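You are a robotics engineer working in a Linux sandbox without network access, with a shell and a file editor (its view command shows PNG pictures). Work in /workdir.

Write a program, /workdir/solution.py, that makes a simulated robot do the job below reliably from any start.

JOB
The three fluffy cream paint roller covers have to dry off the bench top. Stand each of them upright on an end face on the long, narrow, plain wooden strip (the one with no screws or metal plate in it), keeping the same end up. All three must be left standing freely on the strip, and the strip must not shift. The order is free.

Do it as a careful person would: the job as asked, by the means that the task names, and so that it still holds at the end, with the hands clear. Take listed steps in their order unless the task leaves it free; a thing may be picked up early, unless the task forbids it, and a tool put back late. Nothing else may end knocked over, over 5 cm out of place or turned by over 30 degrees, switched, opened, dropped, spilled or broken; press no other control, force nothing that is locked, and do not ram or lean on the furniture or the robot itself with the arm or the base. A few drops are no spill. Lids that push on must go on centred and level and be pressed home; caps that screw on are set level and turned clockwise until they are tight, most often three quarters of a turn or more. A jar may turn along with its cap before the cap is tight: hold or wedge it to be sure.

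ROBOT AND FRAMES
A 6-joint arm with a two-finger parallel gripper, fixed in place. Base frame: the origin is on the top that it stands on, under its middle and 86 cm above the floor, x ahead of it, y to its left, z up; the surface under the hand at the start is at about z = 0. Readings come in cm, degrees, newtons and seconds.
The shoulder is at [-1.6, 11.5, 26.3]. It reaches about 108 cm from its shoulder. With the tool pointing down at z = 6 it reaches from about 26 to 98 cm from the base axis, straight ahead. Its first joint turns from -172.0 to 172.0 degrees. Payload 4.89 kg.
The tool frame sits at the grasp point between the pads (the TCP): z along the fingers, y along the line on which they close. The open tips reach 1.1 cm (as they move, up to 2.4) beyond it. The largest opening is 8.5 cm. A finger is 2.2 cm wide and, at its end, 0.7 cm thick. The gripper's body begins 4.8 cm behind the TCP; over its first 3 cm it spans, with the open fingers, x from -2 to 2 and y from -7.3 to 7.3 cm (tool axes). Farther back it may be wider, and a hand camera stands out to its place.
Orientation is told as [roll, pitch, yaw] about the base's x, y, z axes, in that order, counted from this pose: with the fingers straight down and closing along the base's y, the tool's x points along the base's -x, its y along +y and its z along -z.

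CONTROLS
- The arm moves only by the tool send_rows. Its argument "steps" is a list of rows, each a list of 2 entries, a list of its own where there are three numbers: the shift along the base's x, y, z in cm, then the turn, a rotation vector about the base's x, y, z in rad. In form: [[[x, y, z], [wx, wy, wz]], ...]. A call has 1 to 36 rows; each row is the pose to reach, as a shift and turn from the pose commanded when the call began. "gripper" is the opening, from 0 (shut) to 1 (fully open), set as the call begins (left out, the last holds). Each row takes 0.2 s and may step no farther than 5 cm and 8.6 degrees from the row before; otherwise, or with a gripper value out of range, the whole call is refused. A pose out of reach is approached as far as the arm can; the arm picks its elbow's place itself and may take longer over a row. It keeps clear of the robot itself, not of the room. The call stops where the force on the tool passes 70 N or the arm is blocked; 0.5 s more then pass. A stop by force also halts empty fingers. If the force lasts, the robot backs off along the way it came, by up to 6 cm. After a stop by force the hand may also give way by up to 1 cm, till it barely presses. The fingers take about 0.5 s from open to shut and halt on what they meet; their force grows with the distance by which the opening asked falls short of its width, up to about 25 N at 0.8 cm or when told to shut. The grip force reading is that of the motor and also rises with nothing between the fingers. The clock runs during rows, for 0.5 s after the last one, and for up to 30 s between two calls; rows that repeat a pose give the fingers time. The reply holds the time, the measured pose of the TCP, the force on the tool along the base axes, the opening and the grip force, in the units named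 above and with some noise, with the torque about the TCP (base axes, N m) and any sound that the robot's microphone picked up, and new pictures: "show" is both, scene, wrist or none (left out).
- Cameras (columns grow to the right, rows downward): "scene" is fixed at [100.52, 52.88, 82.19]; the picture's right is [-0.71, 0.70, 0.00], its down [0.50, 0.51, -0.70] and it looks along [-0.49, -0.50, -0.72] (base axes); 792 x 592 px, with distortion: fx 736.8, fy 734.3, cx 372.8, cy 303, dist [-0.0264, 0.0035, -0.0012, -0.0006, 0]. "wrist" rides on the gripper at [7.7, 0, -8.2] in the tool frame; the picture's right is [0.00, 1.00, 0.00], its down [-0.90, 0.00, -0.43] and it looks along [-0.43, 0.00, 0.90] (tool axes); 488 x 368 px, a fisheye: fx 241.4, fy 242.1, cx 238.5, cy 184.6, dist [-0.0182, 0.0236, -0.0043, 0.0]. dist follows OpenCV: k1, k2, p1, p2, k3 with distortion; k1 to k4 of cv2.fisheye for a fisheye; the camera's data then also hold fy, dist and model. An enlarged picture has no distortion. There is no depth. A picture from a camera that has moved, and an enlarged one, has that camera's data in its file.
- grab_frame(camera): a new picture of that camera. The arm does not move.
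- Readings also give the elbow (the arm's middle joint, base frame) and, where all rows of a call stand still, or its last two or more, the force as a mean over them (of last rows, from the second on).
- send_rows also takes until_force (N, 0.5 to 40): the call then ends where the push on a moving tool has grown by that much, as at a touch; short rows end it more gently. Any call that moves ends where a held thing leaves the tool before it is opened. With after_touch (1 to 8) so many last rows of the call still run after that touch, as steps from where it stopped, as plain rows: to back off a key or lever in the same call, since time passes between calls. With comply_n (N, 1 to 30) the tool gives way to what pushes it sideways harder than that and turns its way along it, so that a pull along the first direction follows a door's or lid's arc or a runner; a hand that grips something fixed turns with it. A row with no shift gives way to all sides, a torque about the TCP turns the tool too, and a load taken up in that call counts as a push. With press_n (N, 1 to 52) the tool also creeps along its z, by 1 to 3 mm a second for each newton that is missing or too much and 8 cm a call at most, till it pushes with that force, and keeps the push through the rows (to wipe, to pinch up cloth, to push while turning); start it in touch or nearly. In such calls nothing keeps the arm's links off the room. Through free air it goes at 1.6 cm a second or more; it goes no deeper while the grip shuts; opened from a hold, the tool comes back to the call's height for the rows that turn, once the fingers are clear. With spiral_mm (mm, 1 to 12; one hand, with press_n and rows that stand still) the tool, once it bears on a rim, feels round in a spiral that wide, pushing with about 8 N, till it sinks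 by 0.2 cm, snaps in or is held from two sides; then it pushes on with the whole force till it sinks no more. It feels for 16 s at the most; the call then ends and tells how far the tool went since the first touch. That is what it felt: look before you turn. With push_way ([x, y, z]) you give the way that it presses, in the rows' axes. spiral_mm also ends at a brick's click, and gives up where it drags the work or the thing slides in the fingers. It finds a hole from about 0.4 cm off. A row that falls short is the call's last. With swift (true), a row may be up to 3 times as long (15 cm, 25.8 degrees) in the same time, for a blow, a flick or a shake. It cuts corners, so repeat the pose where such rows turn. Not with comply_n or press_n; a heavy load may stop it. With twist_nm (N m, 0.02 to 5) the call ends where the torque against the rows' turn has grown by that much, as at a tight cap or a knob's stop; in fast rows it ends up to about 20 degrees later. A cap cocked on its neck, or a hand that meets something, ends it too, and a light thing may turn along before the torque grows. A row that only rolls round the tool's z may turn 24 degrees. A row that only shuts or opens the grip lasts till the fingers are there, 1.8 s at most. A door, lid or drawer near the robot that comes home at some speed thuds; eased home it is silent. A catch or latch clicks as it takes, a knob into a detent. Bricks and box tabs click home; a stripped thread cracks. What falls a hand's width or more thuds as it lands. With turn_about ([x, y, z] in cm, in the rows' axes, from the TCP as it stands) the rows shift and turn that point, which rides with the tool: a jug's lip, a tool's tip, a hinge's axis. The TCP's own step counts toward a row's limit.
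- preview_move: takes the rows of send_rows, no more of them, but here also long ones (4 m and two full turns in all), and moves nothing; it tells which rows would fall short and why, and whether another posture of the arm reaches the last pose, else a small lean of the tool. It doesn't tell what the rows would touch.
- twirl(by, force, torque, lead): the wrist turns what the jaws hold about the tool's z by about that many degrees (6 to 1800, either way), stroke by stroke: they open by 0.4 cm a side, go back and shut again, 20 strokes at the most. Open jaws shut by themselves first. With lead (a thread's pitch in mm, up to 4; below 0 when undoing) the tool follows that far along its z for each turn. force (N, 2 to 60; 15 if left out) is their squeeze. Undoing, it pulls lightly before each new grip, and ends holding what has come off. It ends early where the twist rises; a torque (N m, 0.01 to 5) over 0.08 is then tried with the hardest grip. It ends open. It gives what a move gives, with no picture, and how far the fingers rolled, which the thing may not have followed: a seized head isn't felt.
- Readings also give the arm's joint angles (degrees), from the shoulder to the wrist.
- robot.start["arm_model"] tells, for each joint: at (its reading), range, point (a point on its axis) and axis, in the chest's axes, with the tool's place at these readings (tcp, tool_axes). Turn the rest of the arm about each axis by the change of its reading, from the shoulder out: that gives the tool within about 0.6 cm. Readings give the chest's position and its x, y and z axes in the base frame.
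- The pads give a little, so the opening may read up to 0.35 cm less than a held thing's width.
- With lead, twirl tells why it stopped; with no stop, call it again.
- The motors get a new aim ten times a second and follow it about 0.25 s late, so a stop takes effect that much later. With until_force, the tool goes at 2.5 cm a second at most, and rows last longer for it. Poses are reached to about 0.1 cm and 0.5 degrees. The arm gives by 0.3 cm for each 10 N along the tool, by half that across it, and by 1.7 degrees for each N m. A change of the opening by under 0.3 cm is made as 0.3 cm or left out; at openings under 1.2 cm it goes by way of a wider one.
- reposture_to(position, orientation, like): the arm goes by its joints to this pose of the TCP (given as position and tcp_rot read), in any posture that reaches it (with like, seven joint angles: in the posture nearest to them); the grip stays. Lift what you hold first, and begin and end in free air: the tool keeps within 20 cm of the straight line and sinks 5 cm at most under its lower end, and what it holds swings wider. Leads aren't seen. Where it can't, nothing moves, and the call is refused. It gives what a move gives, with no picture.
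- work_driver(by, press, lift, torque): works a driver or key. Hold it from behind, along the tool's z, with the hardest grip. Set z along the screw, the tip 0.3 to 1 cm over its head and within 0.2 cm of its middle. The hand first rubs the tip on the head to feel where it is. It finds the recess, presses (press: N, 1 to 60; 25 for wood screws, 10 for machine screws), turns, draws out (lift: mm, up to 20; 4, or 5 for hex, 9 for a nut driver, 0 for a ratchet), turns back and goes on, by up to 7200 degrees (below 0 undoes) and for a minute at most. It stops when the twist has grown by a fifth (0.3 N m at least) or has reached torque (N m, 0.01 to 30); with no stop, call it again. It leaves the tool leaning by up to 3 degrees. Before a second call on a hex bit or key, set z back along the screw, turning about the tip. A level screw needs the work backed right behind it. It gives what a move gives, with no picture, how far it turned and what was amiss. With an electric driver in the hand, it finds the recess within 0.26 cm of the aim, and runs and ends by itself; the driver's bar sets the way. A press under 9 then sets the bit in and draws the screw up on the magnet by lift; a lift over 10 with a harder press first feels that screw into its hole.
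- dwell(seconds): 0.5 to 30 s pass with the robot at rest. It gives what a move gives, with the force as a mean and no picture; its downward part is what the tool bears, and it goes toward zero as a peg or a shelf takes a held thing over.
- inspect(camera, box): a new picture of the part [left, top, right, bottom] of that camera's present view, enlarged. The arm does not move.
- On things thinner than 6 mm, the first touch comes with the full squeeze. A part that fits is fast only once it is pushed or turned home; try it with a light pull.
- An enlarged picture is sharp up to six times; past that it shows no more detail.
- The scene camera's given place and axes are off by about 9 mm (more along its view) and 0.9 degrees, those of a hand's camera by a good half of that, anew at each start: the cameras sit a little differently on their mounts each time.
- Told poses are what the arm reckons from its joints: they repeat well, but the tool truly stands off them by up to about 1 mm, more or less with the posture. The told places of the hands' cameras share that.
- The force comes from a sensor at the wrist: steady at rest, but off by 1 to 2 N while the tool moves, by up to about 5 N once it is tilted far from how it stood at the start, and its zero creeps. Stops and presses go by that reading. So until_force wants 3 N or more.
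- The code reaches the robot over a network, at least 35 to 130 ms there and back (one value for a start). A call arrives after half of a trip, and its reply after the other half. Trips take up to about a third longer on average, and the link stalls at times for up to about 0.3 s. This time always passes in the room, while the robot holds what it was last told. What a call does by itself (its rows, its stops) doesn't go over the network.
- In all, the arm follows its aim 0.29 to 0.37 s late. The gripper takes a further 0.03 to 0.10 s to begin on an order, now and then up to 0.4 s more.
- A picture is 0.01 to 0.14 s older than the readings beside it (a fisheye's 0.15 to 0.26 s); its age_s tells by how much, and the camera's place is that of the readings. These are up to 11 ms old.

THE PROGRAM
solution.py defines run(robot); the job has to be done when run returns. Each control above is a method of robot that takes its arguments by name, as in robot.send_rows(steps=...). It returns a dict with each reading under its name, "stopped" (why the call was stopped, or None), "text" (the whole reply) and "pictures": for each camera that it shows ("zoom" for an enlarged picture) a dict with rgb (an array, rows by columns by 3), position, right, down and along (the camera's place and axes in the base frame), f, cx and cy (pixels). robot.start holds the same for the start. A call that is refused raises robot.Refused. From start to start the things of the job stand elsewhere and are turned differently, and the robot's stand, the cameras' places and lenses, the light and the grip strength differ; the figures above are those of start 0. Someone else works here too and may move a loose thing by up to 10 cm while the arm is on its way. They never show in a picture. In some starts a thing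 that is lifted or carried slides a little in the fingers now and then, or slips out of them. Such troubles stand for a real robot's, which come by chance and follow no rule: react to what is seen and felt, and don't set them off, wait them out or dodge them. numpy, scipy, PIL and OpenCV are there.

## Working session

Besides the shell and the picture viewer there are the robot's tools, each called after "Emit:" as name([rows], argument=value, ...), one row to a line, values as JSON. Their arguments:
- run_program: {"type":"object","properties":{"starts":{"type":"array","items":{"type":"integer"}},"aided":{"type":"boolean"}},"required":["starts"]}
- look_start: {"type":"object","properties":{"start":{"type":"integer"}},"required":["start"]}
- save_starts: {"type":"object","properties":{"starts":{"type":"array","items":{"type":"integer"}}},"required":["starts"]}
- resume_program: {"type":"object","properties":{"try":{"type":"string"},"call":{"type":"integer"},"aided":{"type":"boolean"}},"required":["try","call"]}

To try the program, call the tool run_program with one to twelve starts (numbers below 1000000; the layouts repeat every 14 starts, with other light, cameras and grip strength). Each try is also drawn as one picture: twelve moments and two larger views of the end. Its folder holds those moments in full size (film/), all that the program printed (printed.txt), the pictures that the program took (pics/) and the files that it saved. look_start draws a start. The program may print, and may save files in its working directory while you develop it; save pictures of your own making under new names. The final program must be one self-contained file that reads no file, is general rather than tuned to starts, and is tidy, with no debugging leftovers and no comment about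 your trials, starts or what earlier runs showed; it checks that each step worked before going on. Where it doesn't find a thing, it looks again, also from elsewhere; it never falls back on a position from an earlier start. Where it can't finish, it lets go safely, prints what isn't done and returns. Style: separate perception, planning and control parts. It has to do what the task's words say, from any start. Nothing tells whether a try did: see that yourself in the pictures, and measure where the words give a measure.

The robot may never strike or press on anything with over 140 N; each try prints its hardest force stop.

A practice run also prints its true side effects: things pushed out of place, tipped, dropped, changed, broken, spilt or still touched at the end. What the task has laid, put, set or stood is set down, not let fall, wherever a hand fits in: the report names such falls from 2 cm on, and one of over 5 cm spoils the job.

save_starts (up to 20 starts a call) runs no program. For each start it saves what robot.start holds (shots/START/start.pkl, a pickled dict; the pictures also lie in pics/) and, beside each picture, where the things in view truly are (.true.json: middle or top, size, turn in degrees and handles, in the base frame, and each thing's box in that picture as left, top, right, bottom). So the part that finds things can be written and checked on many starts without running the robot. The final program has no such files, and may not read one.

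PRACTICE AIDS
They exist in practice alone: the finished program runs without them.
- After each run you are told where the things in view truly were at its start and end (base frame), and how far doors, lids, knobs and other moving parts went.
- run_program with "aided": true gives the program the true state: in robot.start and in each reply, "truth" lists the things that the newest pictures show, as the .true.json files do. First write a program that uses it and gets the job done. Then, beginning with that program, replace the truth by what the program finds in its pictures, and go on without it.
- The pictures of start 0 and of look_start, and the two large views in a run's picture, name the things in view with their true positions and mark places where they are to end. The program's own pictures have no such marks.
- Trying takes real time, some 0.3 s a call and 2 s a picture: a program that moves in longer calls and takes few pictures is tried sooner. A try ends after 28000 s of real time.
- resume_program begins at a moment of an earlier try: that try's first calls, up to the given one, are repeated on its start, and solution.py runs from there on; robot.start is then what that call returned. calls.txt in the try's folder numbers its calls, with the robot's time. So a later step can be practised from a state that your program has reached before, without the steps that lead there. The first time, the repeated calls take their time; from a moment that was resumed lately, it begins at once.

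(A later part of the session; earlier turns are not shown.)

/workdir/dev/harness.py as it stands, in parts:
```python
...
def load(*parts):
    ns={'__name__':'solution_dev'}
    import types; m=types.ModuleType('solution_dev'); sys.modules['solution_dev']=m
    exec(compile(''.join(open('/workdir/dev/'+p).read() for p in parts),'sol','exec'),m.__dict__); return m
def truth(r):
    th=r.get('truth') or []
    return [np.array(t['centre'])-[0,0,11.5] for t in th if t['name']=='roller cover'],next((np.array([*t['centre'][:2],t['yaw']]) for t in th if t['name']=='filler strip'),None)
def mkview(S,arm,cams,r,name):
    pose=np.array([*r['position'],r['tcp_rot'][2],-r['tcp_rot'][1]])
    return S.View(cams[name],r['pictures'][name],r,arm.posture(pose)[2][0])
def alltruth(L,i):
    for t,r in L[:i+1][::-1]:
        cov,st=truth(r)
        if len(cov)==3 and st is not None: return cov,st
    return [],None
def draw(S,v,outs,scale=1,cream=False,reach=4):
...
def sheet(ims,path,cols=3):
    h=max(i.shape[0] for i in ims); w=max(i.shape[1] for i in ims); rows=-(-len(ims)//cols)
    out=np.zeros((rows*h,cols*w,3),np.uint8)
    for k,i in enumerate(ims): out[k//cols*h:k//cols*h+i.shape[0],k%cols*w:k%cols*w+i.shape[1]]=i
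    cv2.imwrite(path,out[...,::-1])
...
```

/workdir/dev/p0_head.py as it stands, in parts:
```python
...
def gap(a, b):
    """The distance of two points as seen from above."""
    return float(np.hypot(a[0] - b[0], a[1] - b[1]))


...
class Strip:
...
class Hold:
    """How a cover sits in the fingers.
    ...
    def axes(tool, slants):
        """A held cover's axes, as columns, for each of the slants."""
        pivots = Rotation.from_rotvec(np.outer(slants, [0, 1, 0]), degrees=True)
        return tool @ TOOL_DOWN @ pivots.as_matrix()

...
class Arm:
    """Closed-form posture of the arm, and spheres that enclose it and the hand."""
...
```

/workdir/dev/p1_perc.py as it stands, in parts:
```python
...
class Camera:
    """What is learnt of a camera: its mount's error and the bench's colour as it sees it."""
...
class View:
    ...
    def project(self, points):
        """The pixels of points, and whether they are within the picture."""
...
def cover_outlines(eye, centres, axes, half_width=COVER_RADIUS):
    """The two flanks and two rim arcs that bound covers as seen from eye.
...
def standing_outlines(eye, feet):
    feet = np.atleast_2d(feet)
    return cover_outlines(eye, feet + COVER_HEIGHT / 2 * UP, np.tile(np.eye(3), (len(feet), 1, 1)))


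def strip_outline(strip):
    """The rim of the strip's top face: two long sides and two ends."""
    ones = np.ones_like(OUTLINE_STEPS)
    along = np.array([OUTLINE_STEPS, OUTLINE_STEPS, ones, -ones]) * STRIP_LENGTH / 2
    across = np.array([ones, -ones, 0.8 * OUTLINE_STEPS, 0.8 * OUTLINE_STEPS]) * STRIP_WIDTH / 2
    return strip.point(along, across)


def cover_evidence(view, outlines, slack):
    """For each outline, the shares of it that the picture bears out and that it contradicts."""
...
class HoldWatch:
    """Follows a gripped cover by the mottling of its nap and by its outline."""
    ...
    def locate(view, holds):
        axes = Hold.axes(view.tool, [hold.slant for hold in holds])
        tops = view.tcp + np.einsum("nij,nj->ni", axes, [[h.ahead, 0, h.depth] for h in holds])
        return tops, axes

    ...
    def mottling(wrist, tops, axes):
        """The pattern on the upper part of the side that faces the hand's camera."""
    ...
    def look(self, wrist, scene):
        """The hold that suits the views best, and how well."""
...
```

```bash
cd /workdir; grep -A3 -B3 "^32 " runs/008_start6/trace.txt | cut -c1-200; echo; sed -n 14,42p runs/008_start5/trace.txt | cut -c1-200; echo;  sed -n 14,36p runs/008_start9/trace.txt | cut -c1-200; grep -B1 "observe False" runs/008_start9/trace.txt | cut -c1-200
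cat >> dev/harness.py <<'EOF'
def newlog(S,d):
    L=pickle.load(open(d+'/log.pkl','rb')); arm=S.Arm(L[0][1]); cams={n:S.Camera(n) for n in('scene','wrist')}
    c=[r for t,r in L if t=='cal'][0]
    for n in cams: cams[n].error,cams[n].bench=c['cal'][n]
    return L,arm,cams,S.Strip(*c['strip'])
EOF
cat > dev/t_show.py <<'EOF'
from harness import *
S=load('p0_head.py','p1_perc.py')
L,arm,cams,strip=newlog(S,sys.argv[1]); ims=[]
for i in map(int,sys.argv[2:]):
    cov,st=alltruth(L,i)
    for n in('scene','wrist'):
        v=mkview(S,arm,cams,L[i][1],n)
        print(i,n,[np.round(S.cover_evidence(v,S.standing_outlines(v.eye,c),.5),2).ravel().tolist() for c in cov])
        for cr in(0,1):
            im=draw(S,v,[(S.strip_outline(strip),True)]+[(S.standing_outlines(v.eye,c)[0],False) for c in cov],1,cr)
            ims.append(cv2.resize(im,(560,420),interpolation=cv2.INTER_AREA))
sheet(ims,'../m_a.png',4 if len(ims)>4 else 2)
EOF
cd dev; python t_show.py ../runs/008_start3 8
```

```text
    observe True True [ 41.17 -41.39   0.  ] [ 62.02 -51.86   0.  ] [ 56.05 -70.83   2.  ]
31 approach  91.70 [62.06, -51.88, 19.33] [0.4, 0.1, -42.6] 8.48   [(56.1,-70.6,13.5,1),(61.9,-51.8,11.5,0),(41.1,-41.4,11.5,0)]
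    observe True True [ 41.17 -41.39   0.  ] [ 62.1  -51.91   0.  ] [ 56.05 -70.83   2.  ]
32 grip  93.50 [62.08, -51.86, 19.7] [-0.1, 0.2, -42.6] 2.84 stopped in row 1: the held thing left the tool; the commande  [(56.1,-70.6,13.5,1),(62.0,-51.7,11.5,0),(41.1,-41.4,11.5,0)]
33 grip  95.30 [62.08, -51.85, 19.73] [-0.1, 0.1, -42.6] 2.67   [(56.1,-70.6,13.5,1),(61.9,-51.7,11.5,0),(41.1,-41.4,11.5,0)]
34 carry  97.50 [62.06, -51.77, 22.8] [0.2, -0.2, -42.6] 2.67   [(56.1,-70.6,13.5,1),(62.0,-51.7,14.6,0),(41.1,-41.4,11.5,0)]
    hold 3.42 0.05 -1 score 1.09 foot [ 62.4  -52.08   3.23] stays True

11 carry  38.60 [107.9, -0.92, 22.95] [0.1, -34.7, 0.0] 2.72   [(107.6,-0.9,14.3,1),(82.9,3.4,11.5,0),(39.1,3.8,11.5,0)]
    hold 2.88 -0.51 34 score 1.06 foot [107.64  -0.92   2.83] stays True
12 carry  41.10 [105.34, -1.77, 23.28] [0.1, -33.8, 0.0] 2.72   [(104.9,-1.7,14.7,2),(82.9,3.4,11.5,0),(39.1,3.8,11.5,0)]
    hold 3.03 -0.51 33 score 1.03 foot [105.11  -1.77   3.3 ] stays True
13 carry  43.60 [102.77, -2.67, 23.18] [0.0, -33.2, 1.0] 2.69   [(102.3,-2.8,11.7,4),(82.9,3.4,11.5,0),(39.1,3.8,11.5,0)]
    hold -0.72 -0.51 33 score 0.54 foot [102.35  -2.68  -0.54] stays True
14 carry/set_down  45.30 [102.76, -2.64, 23.95] [0.0, -33.2, 0.5] 2.69   [(102.3,-2.7,12.4,4),(82.9,3.4,11.5,0),(39.1,3.8,11.5,0)]
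15 carry/set_down  47.40 [102.9, -2.72, 23.18] [0.0, -33.2, 0.5] 2.69 stopped in row 7: the force on the tool changed by as much a  [(102.5,-2.8,11.7,4),(82.9,3.4,11.5,0),(39.1,3.8,11.5,0)]
    hold 0.78 -0.51 31 score 0.53 foot [103.25  -2.72   0.96] stays True
16 carry/set_down  49.20 [102.88, -2.67, 23.14] [0.1, -30.8, 0.4] 2.69   [(102.0,-2.7,11.6,1),(82.9,3.4,11.5,0),(39.1,3.8,11.5,0)]
17 carry/set_down  50.70 [102.88, -2.67, 23.04] [0.1, -30.8, 0.4] 2.69 stopped in row 4: the force on the tool changed by as much a  [(102.0,-2.7,11.6,1),(82.9,3.4,11.5,0),(39.1,3.8,11.5,0)]
    hold 0.78 -0.51 32 score 0.49 foot [101.91  -2.68   0.84] stays True
18 carry/set_down  52.40 [102.81, -2.68, 23.1] [0.1, -31.8, 1.0] 2.69   [(102.0,-2.7,11.6,2),(82.9,3.4,11.5,0),(39.1,3.8,11.5,0)]
19 carry/set_down  53.80 [102.81, -2.66, 23.1] [0.0, -31.8, 0.8] 2.69 stopped in row 4: the force on the tool changed by as much a  [(102.0,-2.7,11.6,2),(82.9,3.4,11.5,0),(39.1,3.8,11.5,0)]
    hold -0.72 -0.51 33 score 0.54 foot [101.81  -2.67  -0.6 ] stays True
20 carry/set_down  55.50 [102.79, -2.66, 23.95] [-0.1, -33.0, 0.8] 2.69   [(102.2,-2.7,12.4,3),(82.9,3.4,11.5,0),(39.1,3.8,11.5,0)]
21 carry/set_down  57.60 [102.88, -2.65, 23.14] [-0.2, -33.0, 0.3] 2.69 stopped in row 7: the force on the tool changed by as much a  [(102.3,-2.8,11.6,3),(82.9,3.4,11.5,0),(39.1,3.8,11.5,0)]
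    hold 0.78 -0.51 32 score 0.53 foot [102.76  -2.65   0.91] stays True
22 withdraw/grip  59.60 [102.87, -2.66, 23.13] [0.4, -33.2, 0.0] 8.51   [(102.8,-2.8,11.5,0),(82.9,3.4,11.5,0),(39.1,3.8,11.5,0)]
23 withdraw/grip  61.30 [102.88, -2.65, 23.12] [-0.2, -33.0, 0.3] 8.51   [(102.9,-2.8,11.5,0),(82.9,3.4,11.5,0),(39.1,3.8,11.5,0)]
24 withdraw  64.90 [96.51, -2.69, 33.02] [-0.2, -33.0, 0.3] 8.51   [(102.9,-2.8,11.5,0),(82.9,3.4,11.5,0),(39.1,3.8,11.5,0)]
    observe True True [83.04  3.68  0.  ] [39.08  3.78  0.  ] [102.9   -2.73   0.  ]
25 approach  67.60 [97.93, -2.56, 29.98] [0.2, -25.2, -1.6] 8.51   [(102.9,-2.8,11.5,0),(82.9,3.4,11.5,0),(39.1,3.8,11.5,0)]
    observe True True [83.04  3.68  0.  ] [39.08  3.78  0.  ] [103.07  -2.76   0.  ]
26 approach  70.10 [100.09, -2.75, 26.02] [0.2, -25.1, -1.6] 8.51   [(102.9,-2.8,11.5,0),(82.9,3.4,11.5,0),(39.1,3.8,11.5,0)]
    observe True True [83.04  3.68  0.  ] [39.08  3.78  0.  ] [103.31  -2.83   0.  ]
27 approach  73.20 [103.38, -2.74, 19.52] [-0.3, -24.9, -1.3] 8.51   [(102.9,-2.8,11.5,0),(82.9,3.4,11.5,0),(39.1,3.8,11.5,0)]
    observe True True [83.04  3.68  0.  ] [39.08  3.78  0.  ] [102.96  -2.76   0.  ]
28 grip  75.00 [103.37, -2.71, 19.97] [0.0, -25.0, -1.5] 2.88   [(102.8,-2.8,11.5,0),(82.9,3.4,11.5,0),(39.1,3.8,11.5,0)]

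11 carry  38.40 [110.32, 0.31, 22.97] [-0.4, -45.2, 14.7] 3.09   [(110.4,0.3,14.4,1),(79.8,6.1,11.5,0),(37.0,10.0,11.5,0)]
    hold 2.90 -0.24 45 score 1.20 foot [110.16   0.27   2.87] stays True
12 carry  41.50 [109.12, -2.43, 23.33] [0.2, -44.9, 11.3] 3.00   [(108.6,-2.5,11.6,2),(79.8,6.1,11.5,0),(37.0,10.0,11.5,0)]
    hold -1.00 -0.24 46 score 0.63 foot [108.43  -2.57  -0.66] stays True
13 carry/set_down  43.20 [108.67, -2.51, 24.25] [-0.1, -45.9, 11.5] 3.00   [(108.3,-2.6,12.5,3),(79.8,6.1,11.5,0),(37.0,10.0,11.5,0)]
14 carry/set_down  45.20 [108.69, -2.5, 23.38] [-0.1, -45.9, 11.5] 3.00 stopped in row 7: the force on the tool changed by as much a  [(108.3,-2.6,11.6,3),(79.8,6.1,11.5,0),(37.0,10.0,11.5,0)]
    hold -1.00 -0.24 46 score 0.64 foot [108.41  -2.56  -0.62] stays True
15 carry/set_down  46.90 [108.7, -2.51, 24.27] [-0.1, -45.9, 11.5] 3.00   [(108.3,-2.6,12.5,3),(79.8,6.1,11.5,0),(37.0,10.0,11.5,0)]
16 carry/set_down  48.80 [108.64, -2.53, 23.4] [-0.2, -46.0, 11.6] 3.00 stopped in row 7: the force on the tool changed by as much a  [(108.3,-2.6,11.6,3),(79.8,6.1,11.5,0),(37.0,10.0,11.5,0)]
    hold -1.00 -0.24 46 score 0.62 foot [108.41  -2.58  -0.6 ] stays True
17 carry/set_down  50.50 [108.65, -2.52, 24.28] [0.5, -45.9, 11.6] 3.00   [(108.3,-2.5,12.5,3),(79.8,6.1,11.5,0),(37.0,10.0,11.5,0)]
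18 carry/set_down  52.60 [108.64, -2.53, 23.38] [-0.2, -46.0, 11.6] 3.00 stopped in row 7: the force on the tool changed by as much a  [(108.3,-2.6,11.6,3),(79.8,6.1,11.5,0),(37.0,10.0,11.5,0)]
    hold -1.00 -0.24 46 score 0.59 foot [108.41  -2.58  -0.62] stays True
19 carry/set_down  54.30 [108.73, -2.48, 24.28] [0.0, -46.4, 11.5] 3.00   [(108.4,-2.6,12.5,3),(79.8,6.1,11.5,0),(37.0,10.0,11.5,0)]
20 carry/set_down  56.50 [108.64, -2.54, 23.36] [-0.1, -46.0, 11.5] 3.00 stopped in row 8: the force on the tool changed by as much a  [(108.3,-2.6,11.6,3),(79.8,6.1,11.5,0),(37.0,10.0,11.5,0)]
    hold -1.00 -0.24 46 score 0.63 foot [108.41  -2.59  -0.64] stays True
21 withdraw/grip  58.50 [108.64, -2.54, 23.35] [-0.1, -46.0, 11.5] 8.53   [(108.9,-2.9,11.6,1),(79.8,6.1,11.5,0),(37.0,10.0,11.5,0)]
22 withdraw/grip  60.10 [108.64, -2.54, 23.35] [-0.1, -46.0, 11.5] 8.53   [(108.7,-2.6,11.5,0),(79.8,6.1,11.5,0),(37.0,10.0,11.5,0)]
23 withdraw  64.00 [98.84, -4.55, 33.03] [-0.1, -46.0, 11.5] 8.53   [(108.7,-2.6,11.5,0),(79.8,6.1,11.5,0),(37.0,10.0,11.5,0)]
    observe True True [36.86 10.    0.  ] [79.8   6.02  0.  ] [108.74  -2.55   0.  ]
24 approach  66.70 [100.18, -2.33, 30.01] [0.1, -40.2, -1.2] 8.53   [(108.7,-2.6,11.5,0),(79.8,6.1,11.5,0),(37.0,10.0,11.5,0)]
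    observe True True [36.86 10.    0.  ] [79.8   6.02  0.  ] [108.92  -2.54   0.  ]
25 approach  69.40 [103.66, -2.36, 25.97] [0.1, -40.1, -1.7] 8.53   [(108.7,-2.6,11.5,0),(79.8,6.1,11.5,0),(37.0,10.0,11.5,0)]
60 withdraw  151.00 [80.18, -13.17, 33.05] [-0.4, 0.8, 0.1] 8.48   [(104.1,-13.1,13.5,0),(79.5,-13.0,13.5,0),(37.0,10.0,11.5,0)]
    observe False True [35.2  11.83  0.  ] [104.12 -13.08   2.  ] [ 79.34 -12.85   2.  ]
61 approach  156.50 [35.22, 11.82, 29.95] [0.2, 0.5, 21.9] 8.48   [(104.1,-13.1,13.5,0),(79.5,-13.0,13.5,0),(37.0,10.0,11.5,0)]
    observe False True [36.93 10.01  0.  ] [104.12 -13.08   2.  ] [ 79.34 -12.85   2.  ]
8 scene [[0.38999998569488525, 0.25], [0.5199999809265137, 0.44999998807907104], [0.15000000596046448, 0.5099999904632568]]
8 wrist [[0.6100000143051147, 0.20999999344348907], [0.0, 0.0], [0.0, 0.0]]
```

View /workdir/m_a.png

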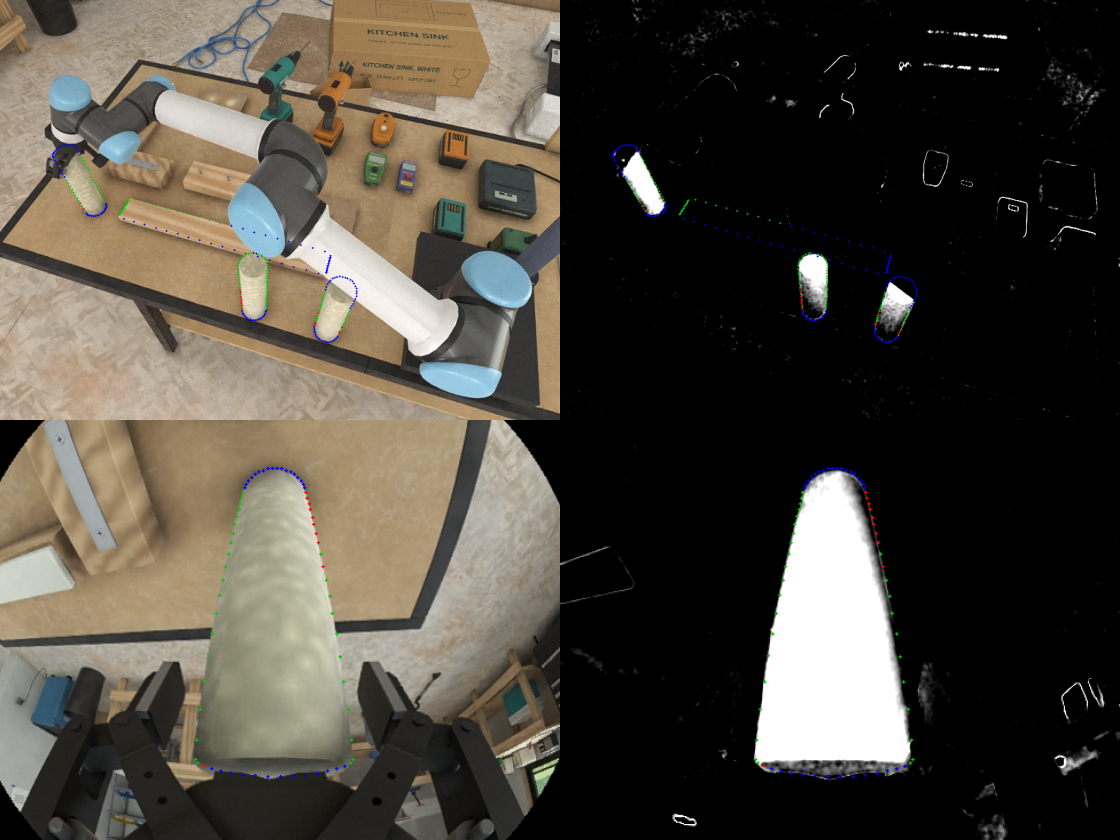

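```bash
cd /workdir/dev; cat > t_slip.py <<'EOF'
from harness import *
S=load('p0_head.py','p1_perc.py')
ims=[]
for d,i0,i1,hold in (('008_start5',10,13,S.Hold(3.03,-.51,35)),('008_start9',10,12,S.Hold(2.9,-.24,45))):
    L,arm,cams,strip=newlog(S,'../runs/'+d)
    w0=mkview(S,arm,cams,L[i0][1],'wrist'); w=mkview(S,arm,cams,L[i1][1],'wrist'); sc=mkview(S,arm,cams,L[i1][1],'scene')
    W=S.HoldWatch(w0,hold); tops,axes=W.locate(w,W.holds); cen=tops-11.5*axes[:,:,2]
    n=(W.mottling(w,tops,axes)@W.nap).reshape(len(W.SLIDES),-1)
    ev=[np.subtract(*S.cover_evidence(v,S.cover_outlines(v.eye,cen,axes,w.opening/2),s)).reshape(n.shape) for v,s in((w,.2),(sc,.6))]
    print(d,L[i0][0]); print(W.SLIDES[16:]); 
    for a in(n,*ev): print(a.max(1)[16:]); print(W.PIVOTS[a.argmax(1)][16:])
    c=min(truth(L[i1][1])[0],key=lambda c:S.gap(c,w.tcp)); print('true depth',c[2]+23-w.tcp[2])
    h,_=W.look(w,sc); t,a=W.locate(w,[h]); o=lambda v:[(S.cover_outlines(v.eye,t-11.5*a[:,:,2],a,w.opening/2)[0],False)]
    p=sc.project(w.tcp-[0,0,10])[0].astype(int); im=draw(S,sc,o(sc),2); y,x=max(2*p[1]-184,0),max(2*p[0]-244,0)
    ims+=[w0.picture['rgb'],draw(S,w,o(w)),im[y:y+368,x:x+488]]
sheet(ims,'../m_a.png',3)
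EOF
python t_slip.py
```

```text
008_start5 grip
[1.95 2.1  2.25 2.4  2.55 2.7  2.85 3.   3.15 3.3  3.45 3.6  3.75 3.9  4.05 4.2  4.35 4.5 ]
[0.29 0.31 0.26 0.14 0.1  0.09 0.09 0.08 0.11 0.12 0.36 0.5  0.48 0.35 0.19 0.13 0.09 0.08]
[ -3  -4  -4  -4   8  24 -20  22  24   0  -1  -2  -3  -4  12  12 -12 -18]
[0.12 0.07 0.09 0.09 0.12 0.31 0.38 0.41 0.42 0.36 0.36 0.37 0.34 0.32 0.32 0.34 0.37 0.37]
[ -8 -10  -8  -8  -8  -4  -5 -10 -10 -10 -10 -10 -12 -10 -10 -10 -10 -10]
[0.51 0.51 0.51 0.51 0.5  0.46 0.39 0.32 0.23 0.18 0.14 0.12 0.1  0.1  0.09 0.1  0.08 0.08]
[-2 -2 -3 -3 -3 -3 -3 -3 -2 -2 -2 -2 -2 -2 -2 -2 -2 -2]
true depth 0.019999999999999574
008_start9 grip
[1.95 2.1  2.25 2.4  2.55 2.7  2.85 3.   3.15 3.3  3.45 3.6  3.75 3.9  4.05 4.2  4.35 4.5 ]
[0.32 0.37 0.33 0.22 0.16 0.15 0.12 0.07 0.09 0.12 0.19 0.38 0.52 0.54 0.47 0.38 0.29 0.21]
[ -1   0   0  -1  18  16  16  18 -24 -24   6   4   3   2   0  -1  -3  -4]
[0.03 0.05 0.08 0.11 0.1  0.12 0.18 0.33 0.39 0.4  0.38 0.4  0.38 0.34 0.33 0.32 0.32 0.32]
[-5 -5 -5 -5 -5  2  0 -4 -4 -5 -5 -5 -5 -5 -4 -4 -4 -5]
[ 0.17  0.16  0.17  0.22  0.23  0.23  0.23  0.24  0.21  0.21  0.15  0.07  0.   -0.07 -0.13 -0.17 -0.17 -0.16]
[0 0 0 0 0 0 0 0 0 0 0 0 0 1 1 1 1 1]
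true depth -0.22999999999999687
```

View /workdir/m_a.png

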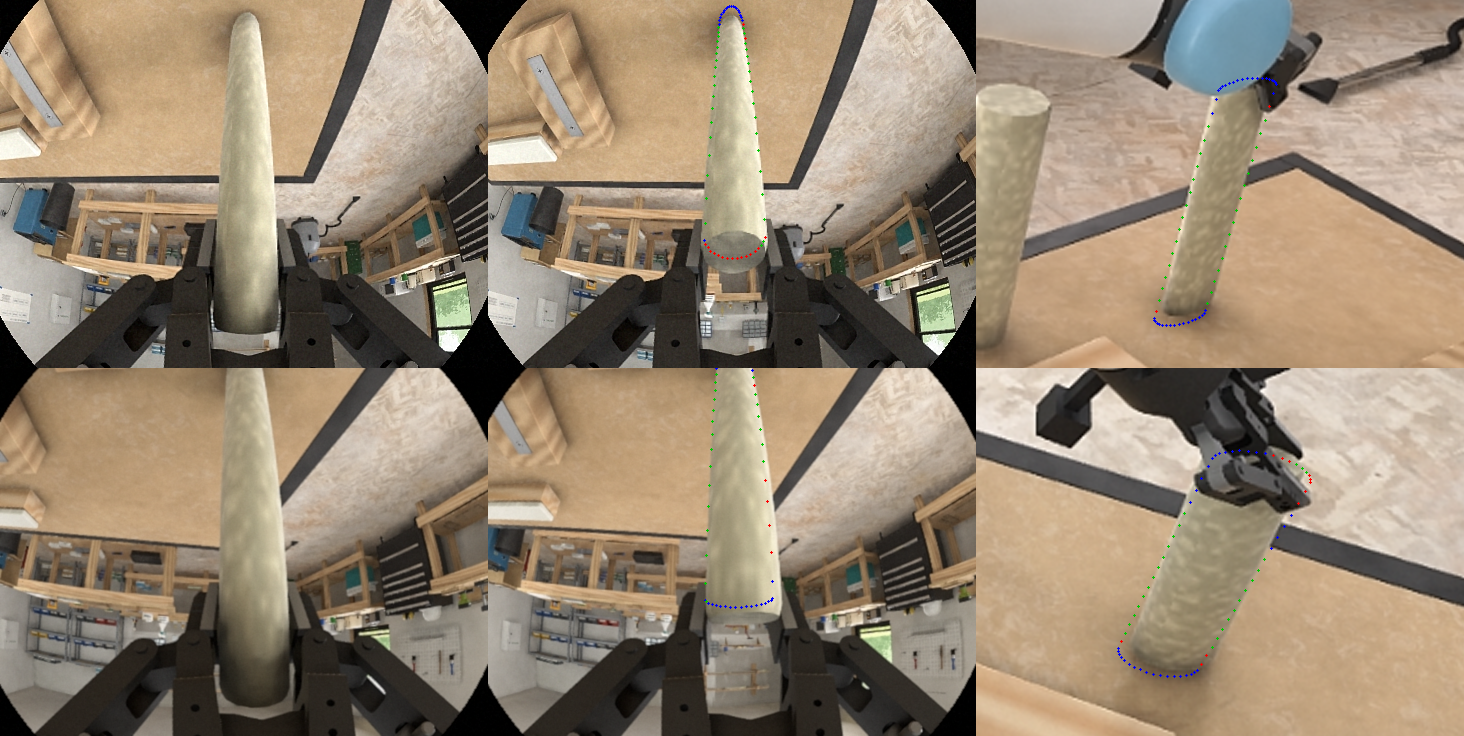

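```bash
cd /workdir && ls dev runs && cat dev/build.sh && cat dev/p0_head.py
```

```text
dev:
aided1.py
aided2.py
aided3.py
build.sh
col.py
col2.py
harness.py
kin0.py
p0_head.py
p1_perc.py
p2_plan.py
p3_ctrl.py
p9_dev.py
summ.py
t_bias.py
t_cal.py
t_cal2.py
t_cal3.py
t_hold.py
t_mv.py
t_plan.py
t_s2.py
t_search.py
t_show.py
t_slip.py
t_tex.py
t_v.py
tr.py

runs:
002_start0
002_start8
003_start8
004_start1
004_start10
004_start11
004_start12
004_start13
004_start2
004_start20
004_start3
004_start4
004_start5
004_start7
004_start9
005_start12
006_start1
006_start12
006_start14
006_start15
006_start16
006_start17
006_start18
006_start5
007_start14
007_start17
008_start1
008_start11
008_start12
008_start15
008_start19
008_start2
008_start3
008_start5
008_start6
008_start7
008_start8
008_start9
#!/bin/bash
cd /workdir/dev
cat p0_head.py p1_perc.py p2_plan.py p3_ctrl.py > ../solution.py
[ "$1" = dev ] && cat p9_dev.py >> ../solution.py
python -m py_compile ../solution.py && wc -l ../solution.py; rm -rf ../__pycache__
"""Stand three paint roller covers upright on the long plain wooden strip.

Perception fits outlines of the covers and the strip to the pictures and corrects both cameras'
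mounts on the way. Planning chooses order, grasps and places with a model of the whole arm.
Control carries each cover low and in short steps, watching how it sits in the fingers.

Lengths are in cm and angles in degrees. A tool pose is [x, y, z, heading, lean]: the fingers
close along a level line across the heading and lean from straight down toward the heading.
"""
import itertools
from dataclasses import dataclass

import cv2
import numpy as np
from scipy.ndimage import gaussian_filter1d, map_coordinates
from scipy.spatial.transform import Rotation

COVER_COUNT = 3
COVER_RADIUS, COVER_HEIGHT = 3.0, 23.0
STRIP_LENGTH, STRIP_WIDTH, STRIP_HEIGHT = 60.0, 7.0, 2.0

UP = np.array([0.0, 0.0, 1.0])
TOOL_DOWN = np.diag([-1.0, 1.0, -1.0])


# ------------------------------------------------------------------------------------ geometry

def unit(vectors):
    return vectors / np.maximum(np.linalg.norm(vectors, axis=-1, keepdims=True), 1e-9)


def wrap(angle, period=360.0):
    return (angle + period / 2) % period - period / 2


def level(heading):
    """The level unit vector with this heading."""
    return np.array([np.cos(np.radians(heading)), np.sin(np.radians(heading)), 0.0])


def gap(a, b):
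    """The distance of two points as seen from above."""
    return float(np.hypot(a[0] - b[0], a[1] - b[1]))


def tool_axes(poses):
    """The tool's axes, as columns, for each of the poses."""
    poses = np.atleast_2d(poses)
    turns = Rotation.from_euler("yz", np.c_[-poses[:, 4], poses[:, 3]], degrees=True)
    return turns.as_matrix() @ TOOL_DOWN


def measured_axes(reading):
    return Rotation.from_euler("xyz", reading["tcp_rot"], degrees=True).as_matrix() @ TOOL_DOWN


@dataclass
class Strip:
    x: float
    y: float
    heading: float

    @property
    def vector(self):
        return np.array([self.x, self.y, self.heading])

    def point(self, along, across=0.0):
        """A point of the top face, counted from its middle."""
        return (np.array([self.x, self.y, STRIP_HEIGHT])
                + np.multiply.outer(along, level(self.heading))
                + np.multiply.outer(across, level(self.heading + 90)))

    def local(self, points):
        """How far points lie along and across the strip from its middle."""
        offset = np.asarray(points)[..., :2] - [self.x, self.y]
        return offset @ level(self.heading)[:2], offset @ level(self.heading + 90)[:2]

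    def outside(self, points):
        """How far points lie outside the strip's rim; below zero over the strip."""
        along, across = self.local(points)
        over = np.stack([abs(along) - STRIP_LENGTH / 2, abs(across) - STRIP_WIDTH / 2])
        return np.linalg.norm(np.maximum(over, 0), axis=0) + np.minimum(over.max(axis=0), 0)

    def ground(self, points):
        """The height of what a cover would stand on at these points."""
        return np.where(self.outside(points) < 0, STRIP_HEIGHT, 0.0)

    def differs(self, other):
        """How far the ends of the two strips are apart, at most."""
        turn = np.radians(abs(wrap(self.heading - other.heading, 180)))
        return gap(self.vector, other.vector) + turn * STRIP_LENGTH / 2


@dataclass
class Hold:
    """How a cover sits in the fingers.

    Its top face is depth above the TCP, its axis lies ahead of the TCP by so much, and it hangs
    upright when the tool leans by slant.
    """
    depth: float
    ahead: float
    slant: float

    @staticmethod
    def axes(tool, slants):
        """A held cover's axes, as columns, for each of the slants."""
        pivots = Rotation.from_rotvec(np.outer(slants, [0, 1, 0]), degrees=True)
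        return tool @ TOOL_DOWN @ pivots.as_matrix()

    def foot(self, pose):
        axes = self.axes(tool_axes(pose)[0], [self.slant])[0]
        return pose[:3] + axes @ [self.ahead, 0, self.depth - COVER_HEIGHT]

    def pose(self, foot, heading):
        """The tool's pose at which the cover hangs upright with its foot there."""
        tcp = foot + (COVER_HEIGHT - self.depth) * UP - self.ahead * level(heading)
        return np.array([*tcp, heading, self.slant])


class Arm:
    """Closed-form posture of the arm, and spheres that enclose it and the hand."""

    UPPER_ARM, FOREARM, SIDE_OFFSET, WRIST, TOOL = 42.5, 39.2, 13.3, 10.0, 24.2
    HAND = np.array(
        [(0, side * y, z, radius) for side in (1, -1) for y, z, radius in
         ((4.6, 0.4, 1.2), (4.6, -1.4, 1.2), (5.5, -3.2, 1.7), (5.4, -5.8, 2.2), (4.0, -8.3, 2.2))]
        + [(0, 0, -7.2, 2.4), (0, 0, -11, 4.2), (0, 0, -14.5, 4.2), (0, 0, -18, 4.4),
           (0, 0, -22, 4.3), (0, 0, -26, 4.8), (8.3, 0, -9.4, 2.4), (5.5, 0, -11.2, 1.3),
           (-4.8, 0, -9.5, 3.0)])

    def __init__(self, start):
        first_joint = np.array(start["arm_model"]["point"][0]) @ np.array(start["chest axes"])
        self.shoulder = np.array(start["chest position"]) + first_joint

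    def bearing(self, point):
        return np.degrees(np.arctan2(point[1] - self.shoulder[1], point[0] - self.shoulder[0]))

    def posture(self, poses):
        """For each pose: whether it is reached, the elbow's bend, and spheres [x, y, z, radius]."""
        poses = np.atleast_2d(poses)
        axes = tool_axes(poses)
        fingers = axes[:, :, 2]
        wrist = poses[:, :3] - self.TOOL * fingers
        offset = wrist - self.shoulder
        radius = np.hypot(offset[:, 0], offset[:, 1])
        pan = (np.arctan2(offset[:, 1], offset[:, 0])
               - np.arcsin(self.SIDE_OFFSET / np.maximum(radius, self.SIDE_OFFSET)))
        ahead = np.c_[np.cos(pan), np.sin(pan), np.zeros_like(pan)]
        left = np.cross(UP, ahead)
        inward = unit(np.cross(left, fingers))
        reach = offset + self.WRIST * inward - self.SIDE_OFFSET * left
        bend = np.arccos(np.clip(((reach ** 2).sum(1) - self.UPPER_ARM ** 2 - self.FOREARM ** 2)
                                 / (2 * self.UPPER_ARM * self.FOREARM), -1, 1))
        stoop = (np.arctan2((reach * ahead).sum(1), reach[:, 2])
                 - np.arctan2(self.FOREARM * np.sin(bend),
                              self.UPPER_ARM + self.FOREARM * np.cos(bend)))
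        elbow = self.shoulder + self.UPPER_ARM * (np.sin(stoop)[:, None] * ahead
                                                  + np.cos(stoop)[:, None] * UP)
        knuckle = self.shoulder + reach
        bend = np.degrees(bend)
        reached = ((radius > 17) & (abs(np.degrees(pan)) < 165) & (bend > 14) & (bend < 158)
                   & (abs((fingers * left).sum(1)) < 0.8)
                   & ((inward * axes[:, :, 0]).sum(1) > np.cos(np.radians(165))))
        links = ((self.shoulder + 13.8 * left, elbow + 13.8 * left, 5.6, 12),
                 (elbow + 16 * left, elbow, 6.3, 5),
                 (elbow + 0.7 * left, knuckle + 0.7 * left, 4.3, 12),
                 (knuckle - 2.5 * left, knuckle + self.SIDE_OFFSET * left, 4.7, 5),
                 (knuckle + self.SIDE_OFFSET * left + 2.5 * inward, wrist, 4.7, 5))
        centres = [np.linspace(a, b, count, axis=1) for a, b, _, count in links]
        centres.append(poses[:, None, :3] + np.einsum("nij,sj->nsi", axes, self.HAND[:, :3]))
        radii = np.concatenate([[size] * count for _, _, size, count in links] + [self.HAND[:, 3]])
        centres = np.concatenate(centres, axis=1)
        return reached, bend, np.dstack([centres, np.broadcast_to(radii, centres.shape[:2])])
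```

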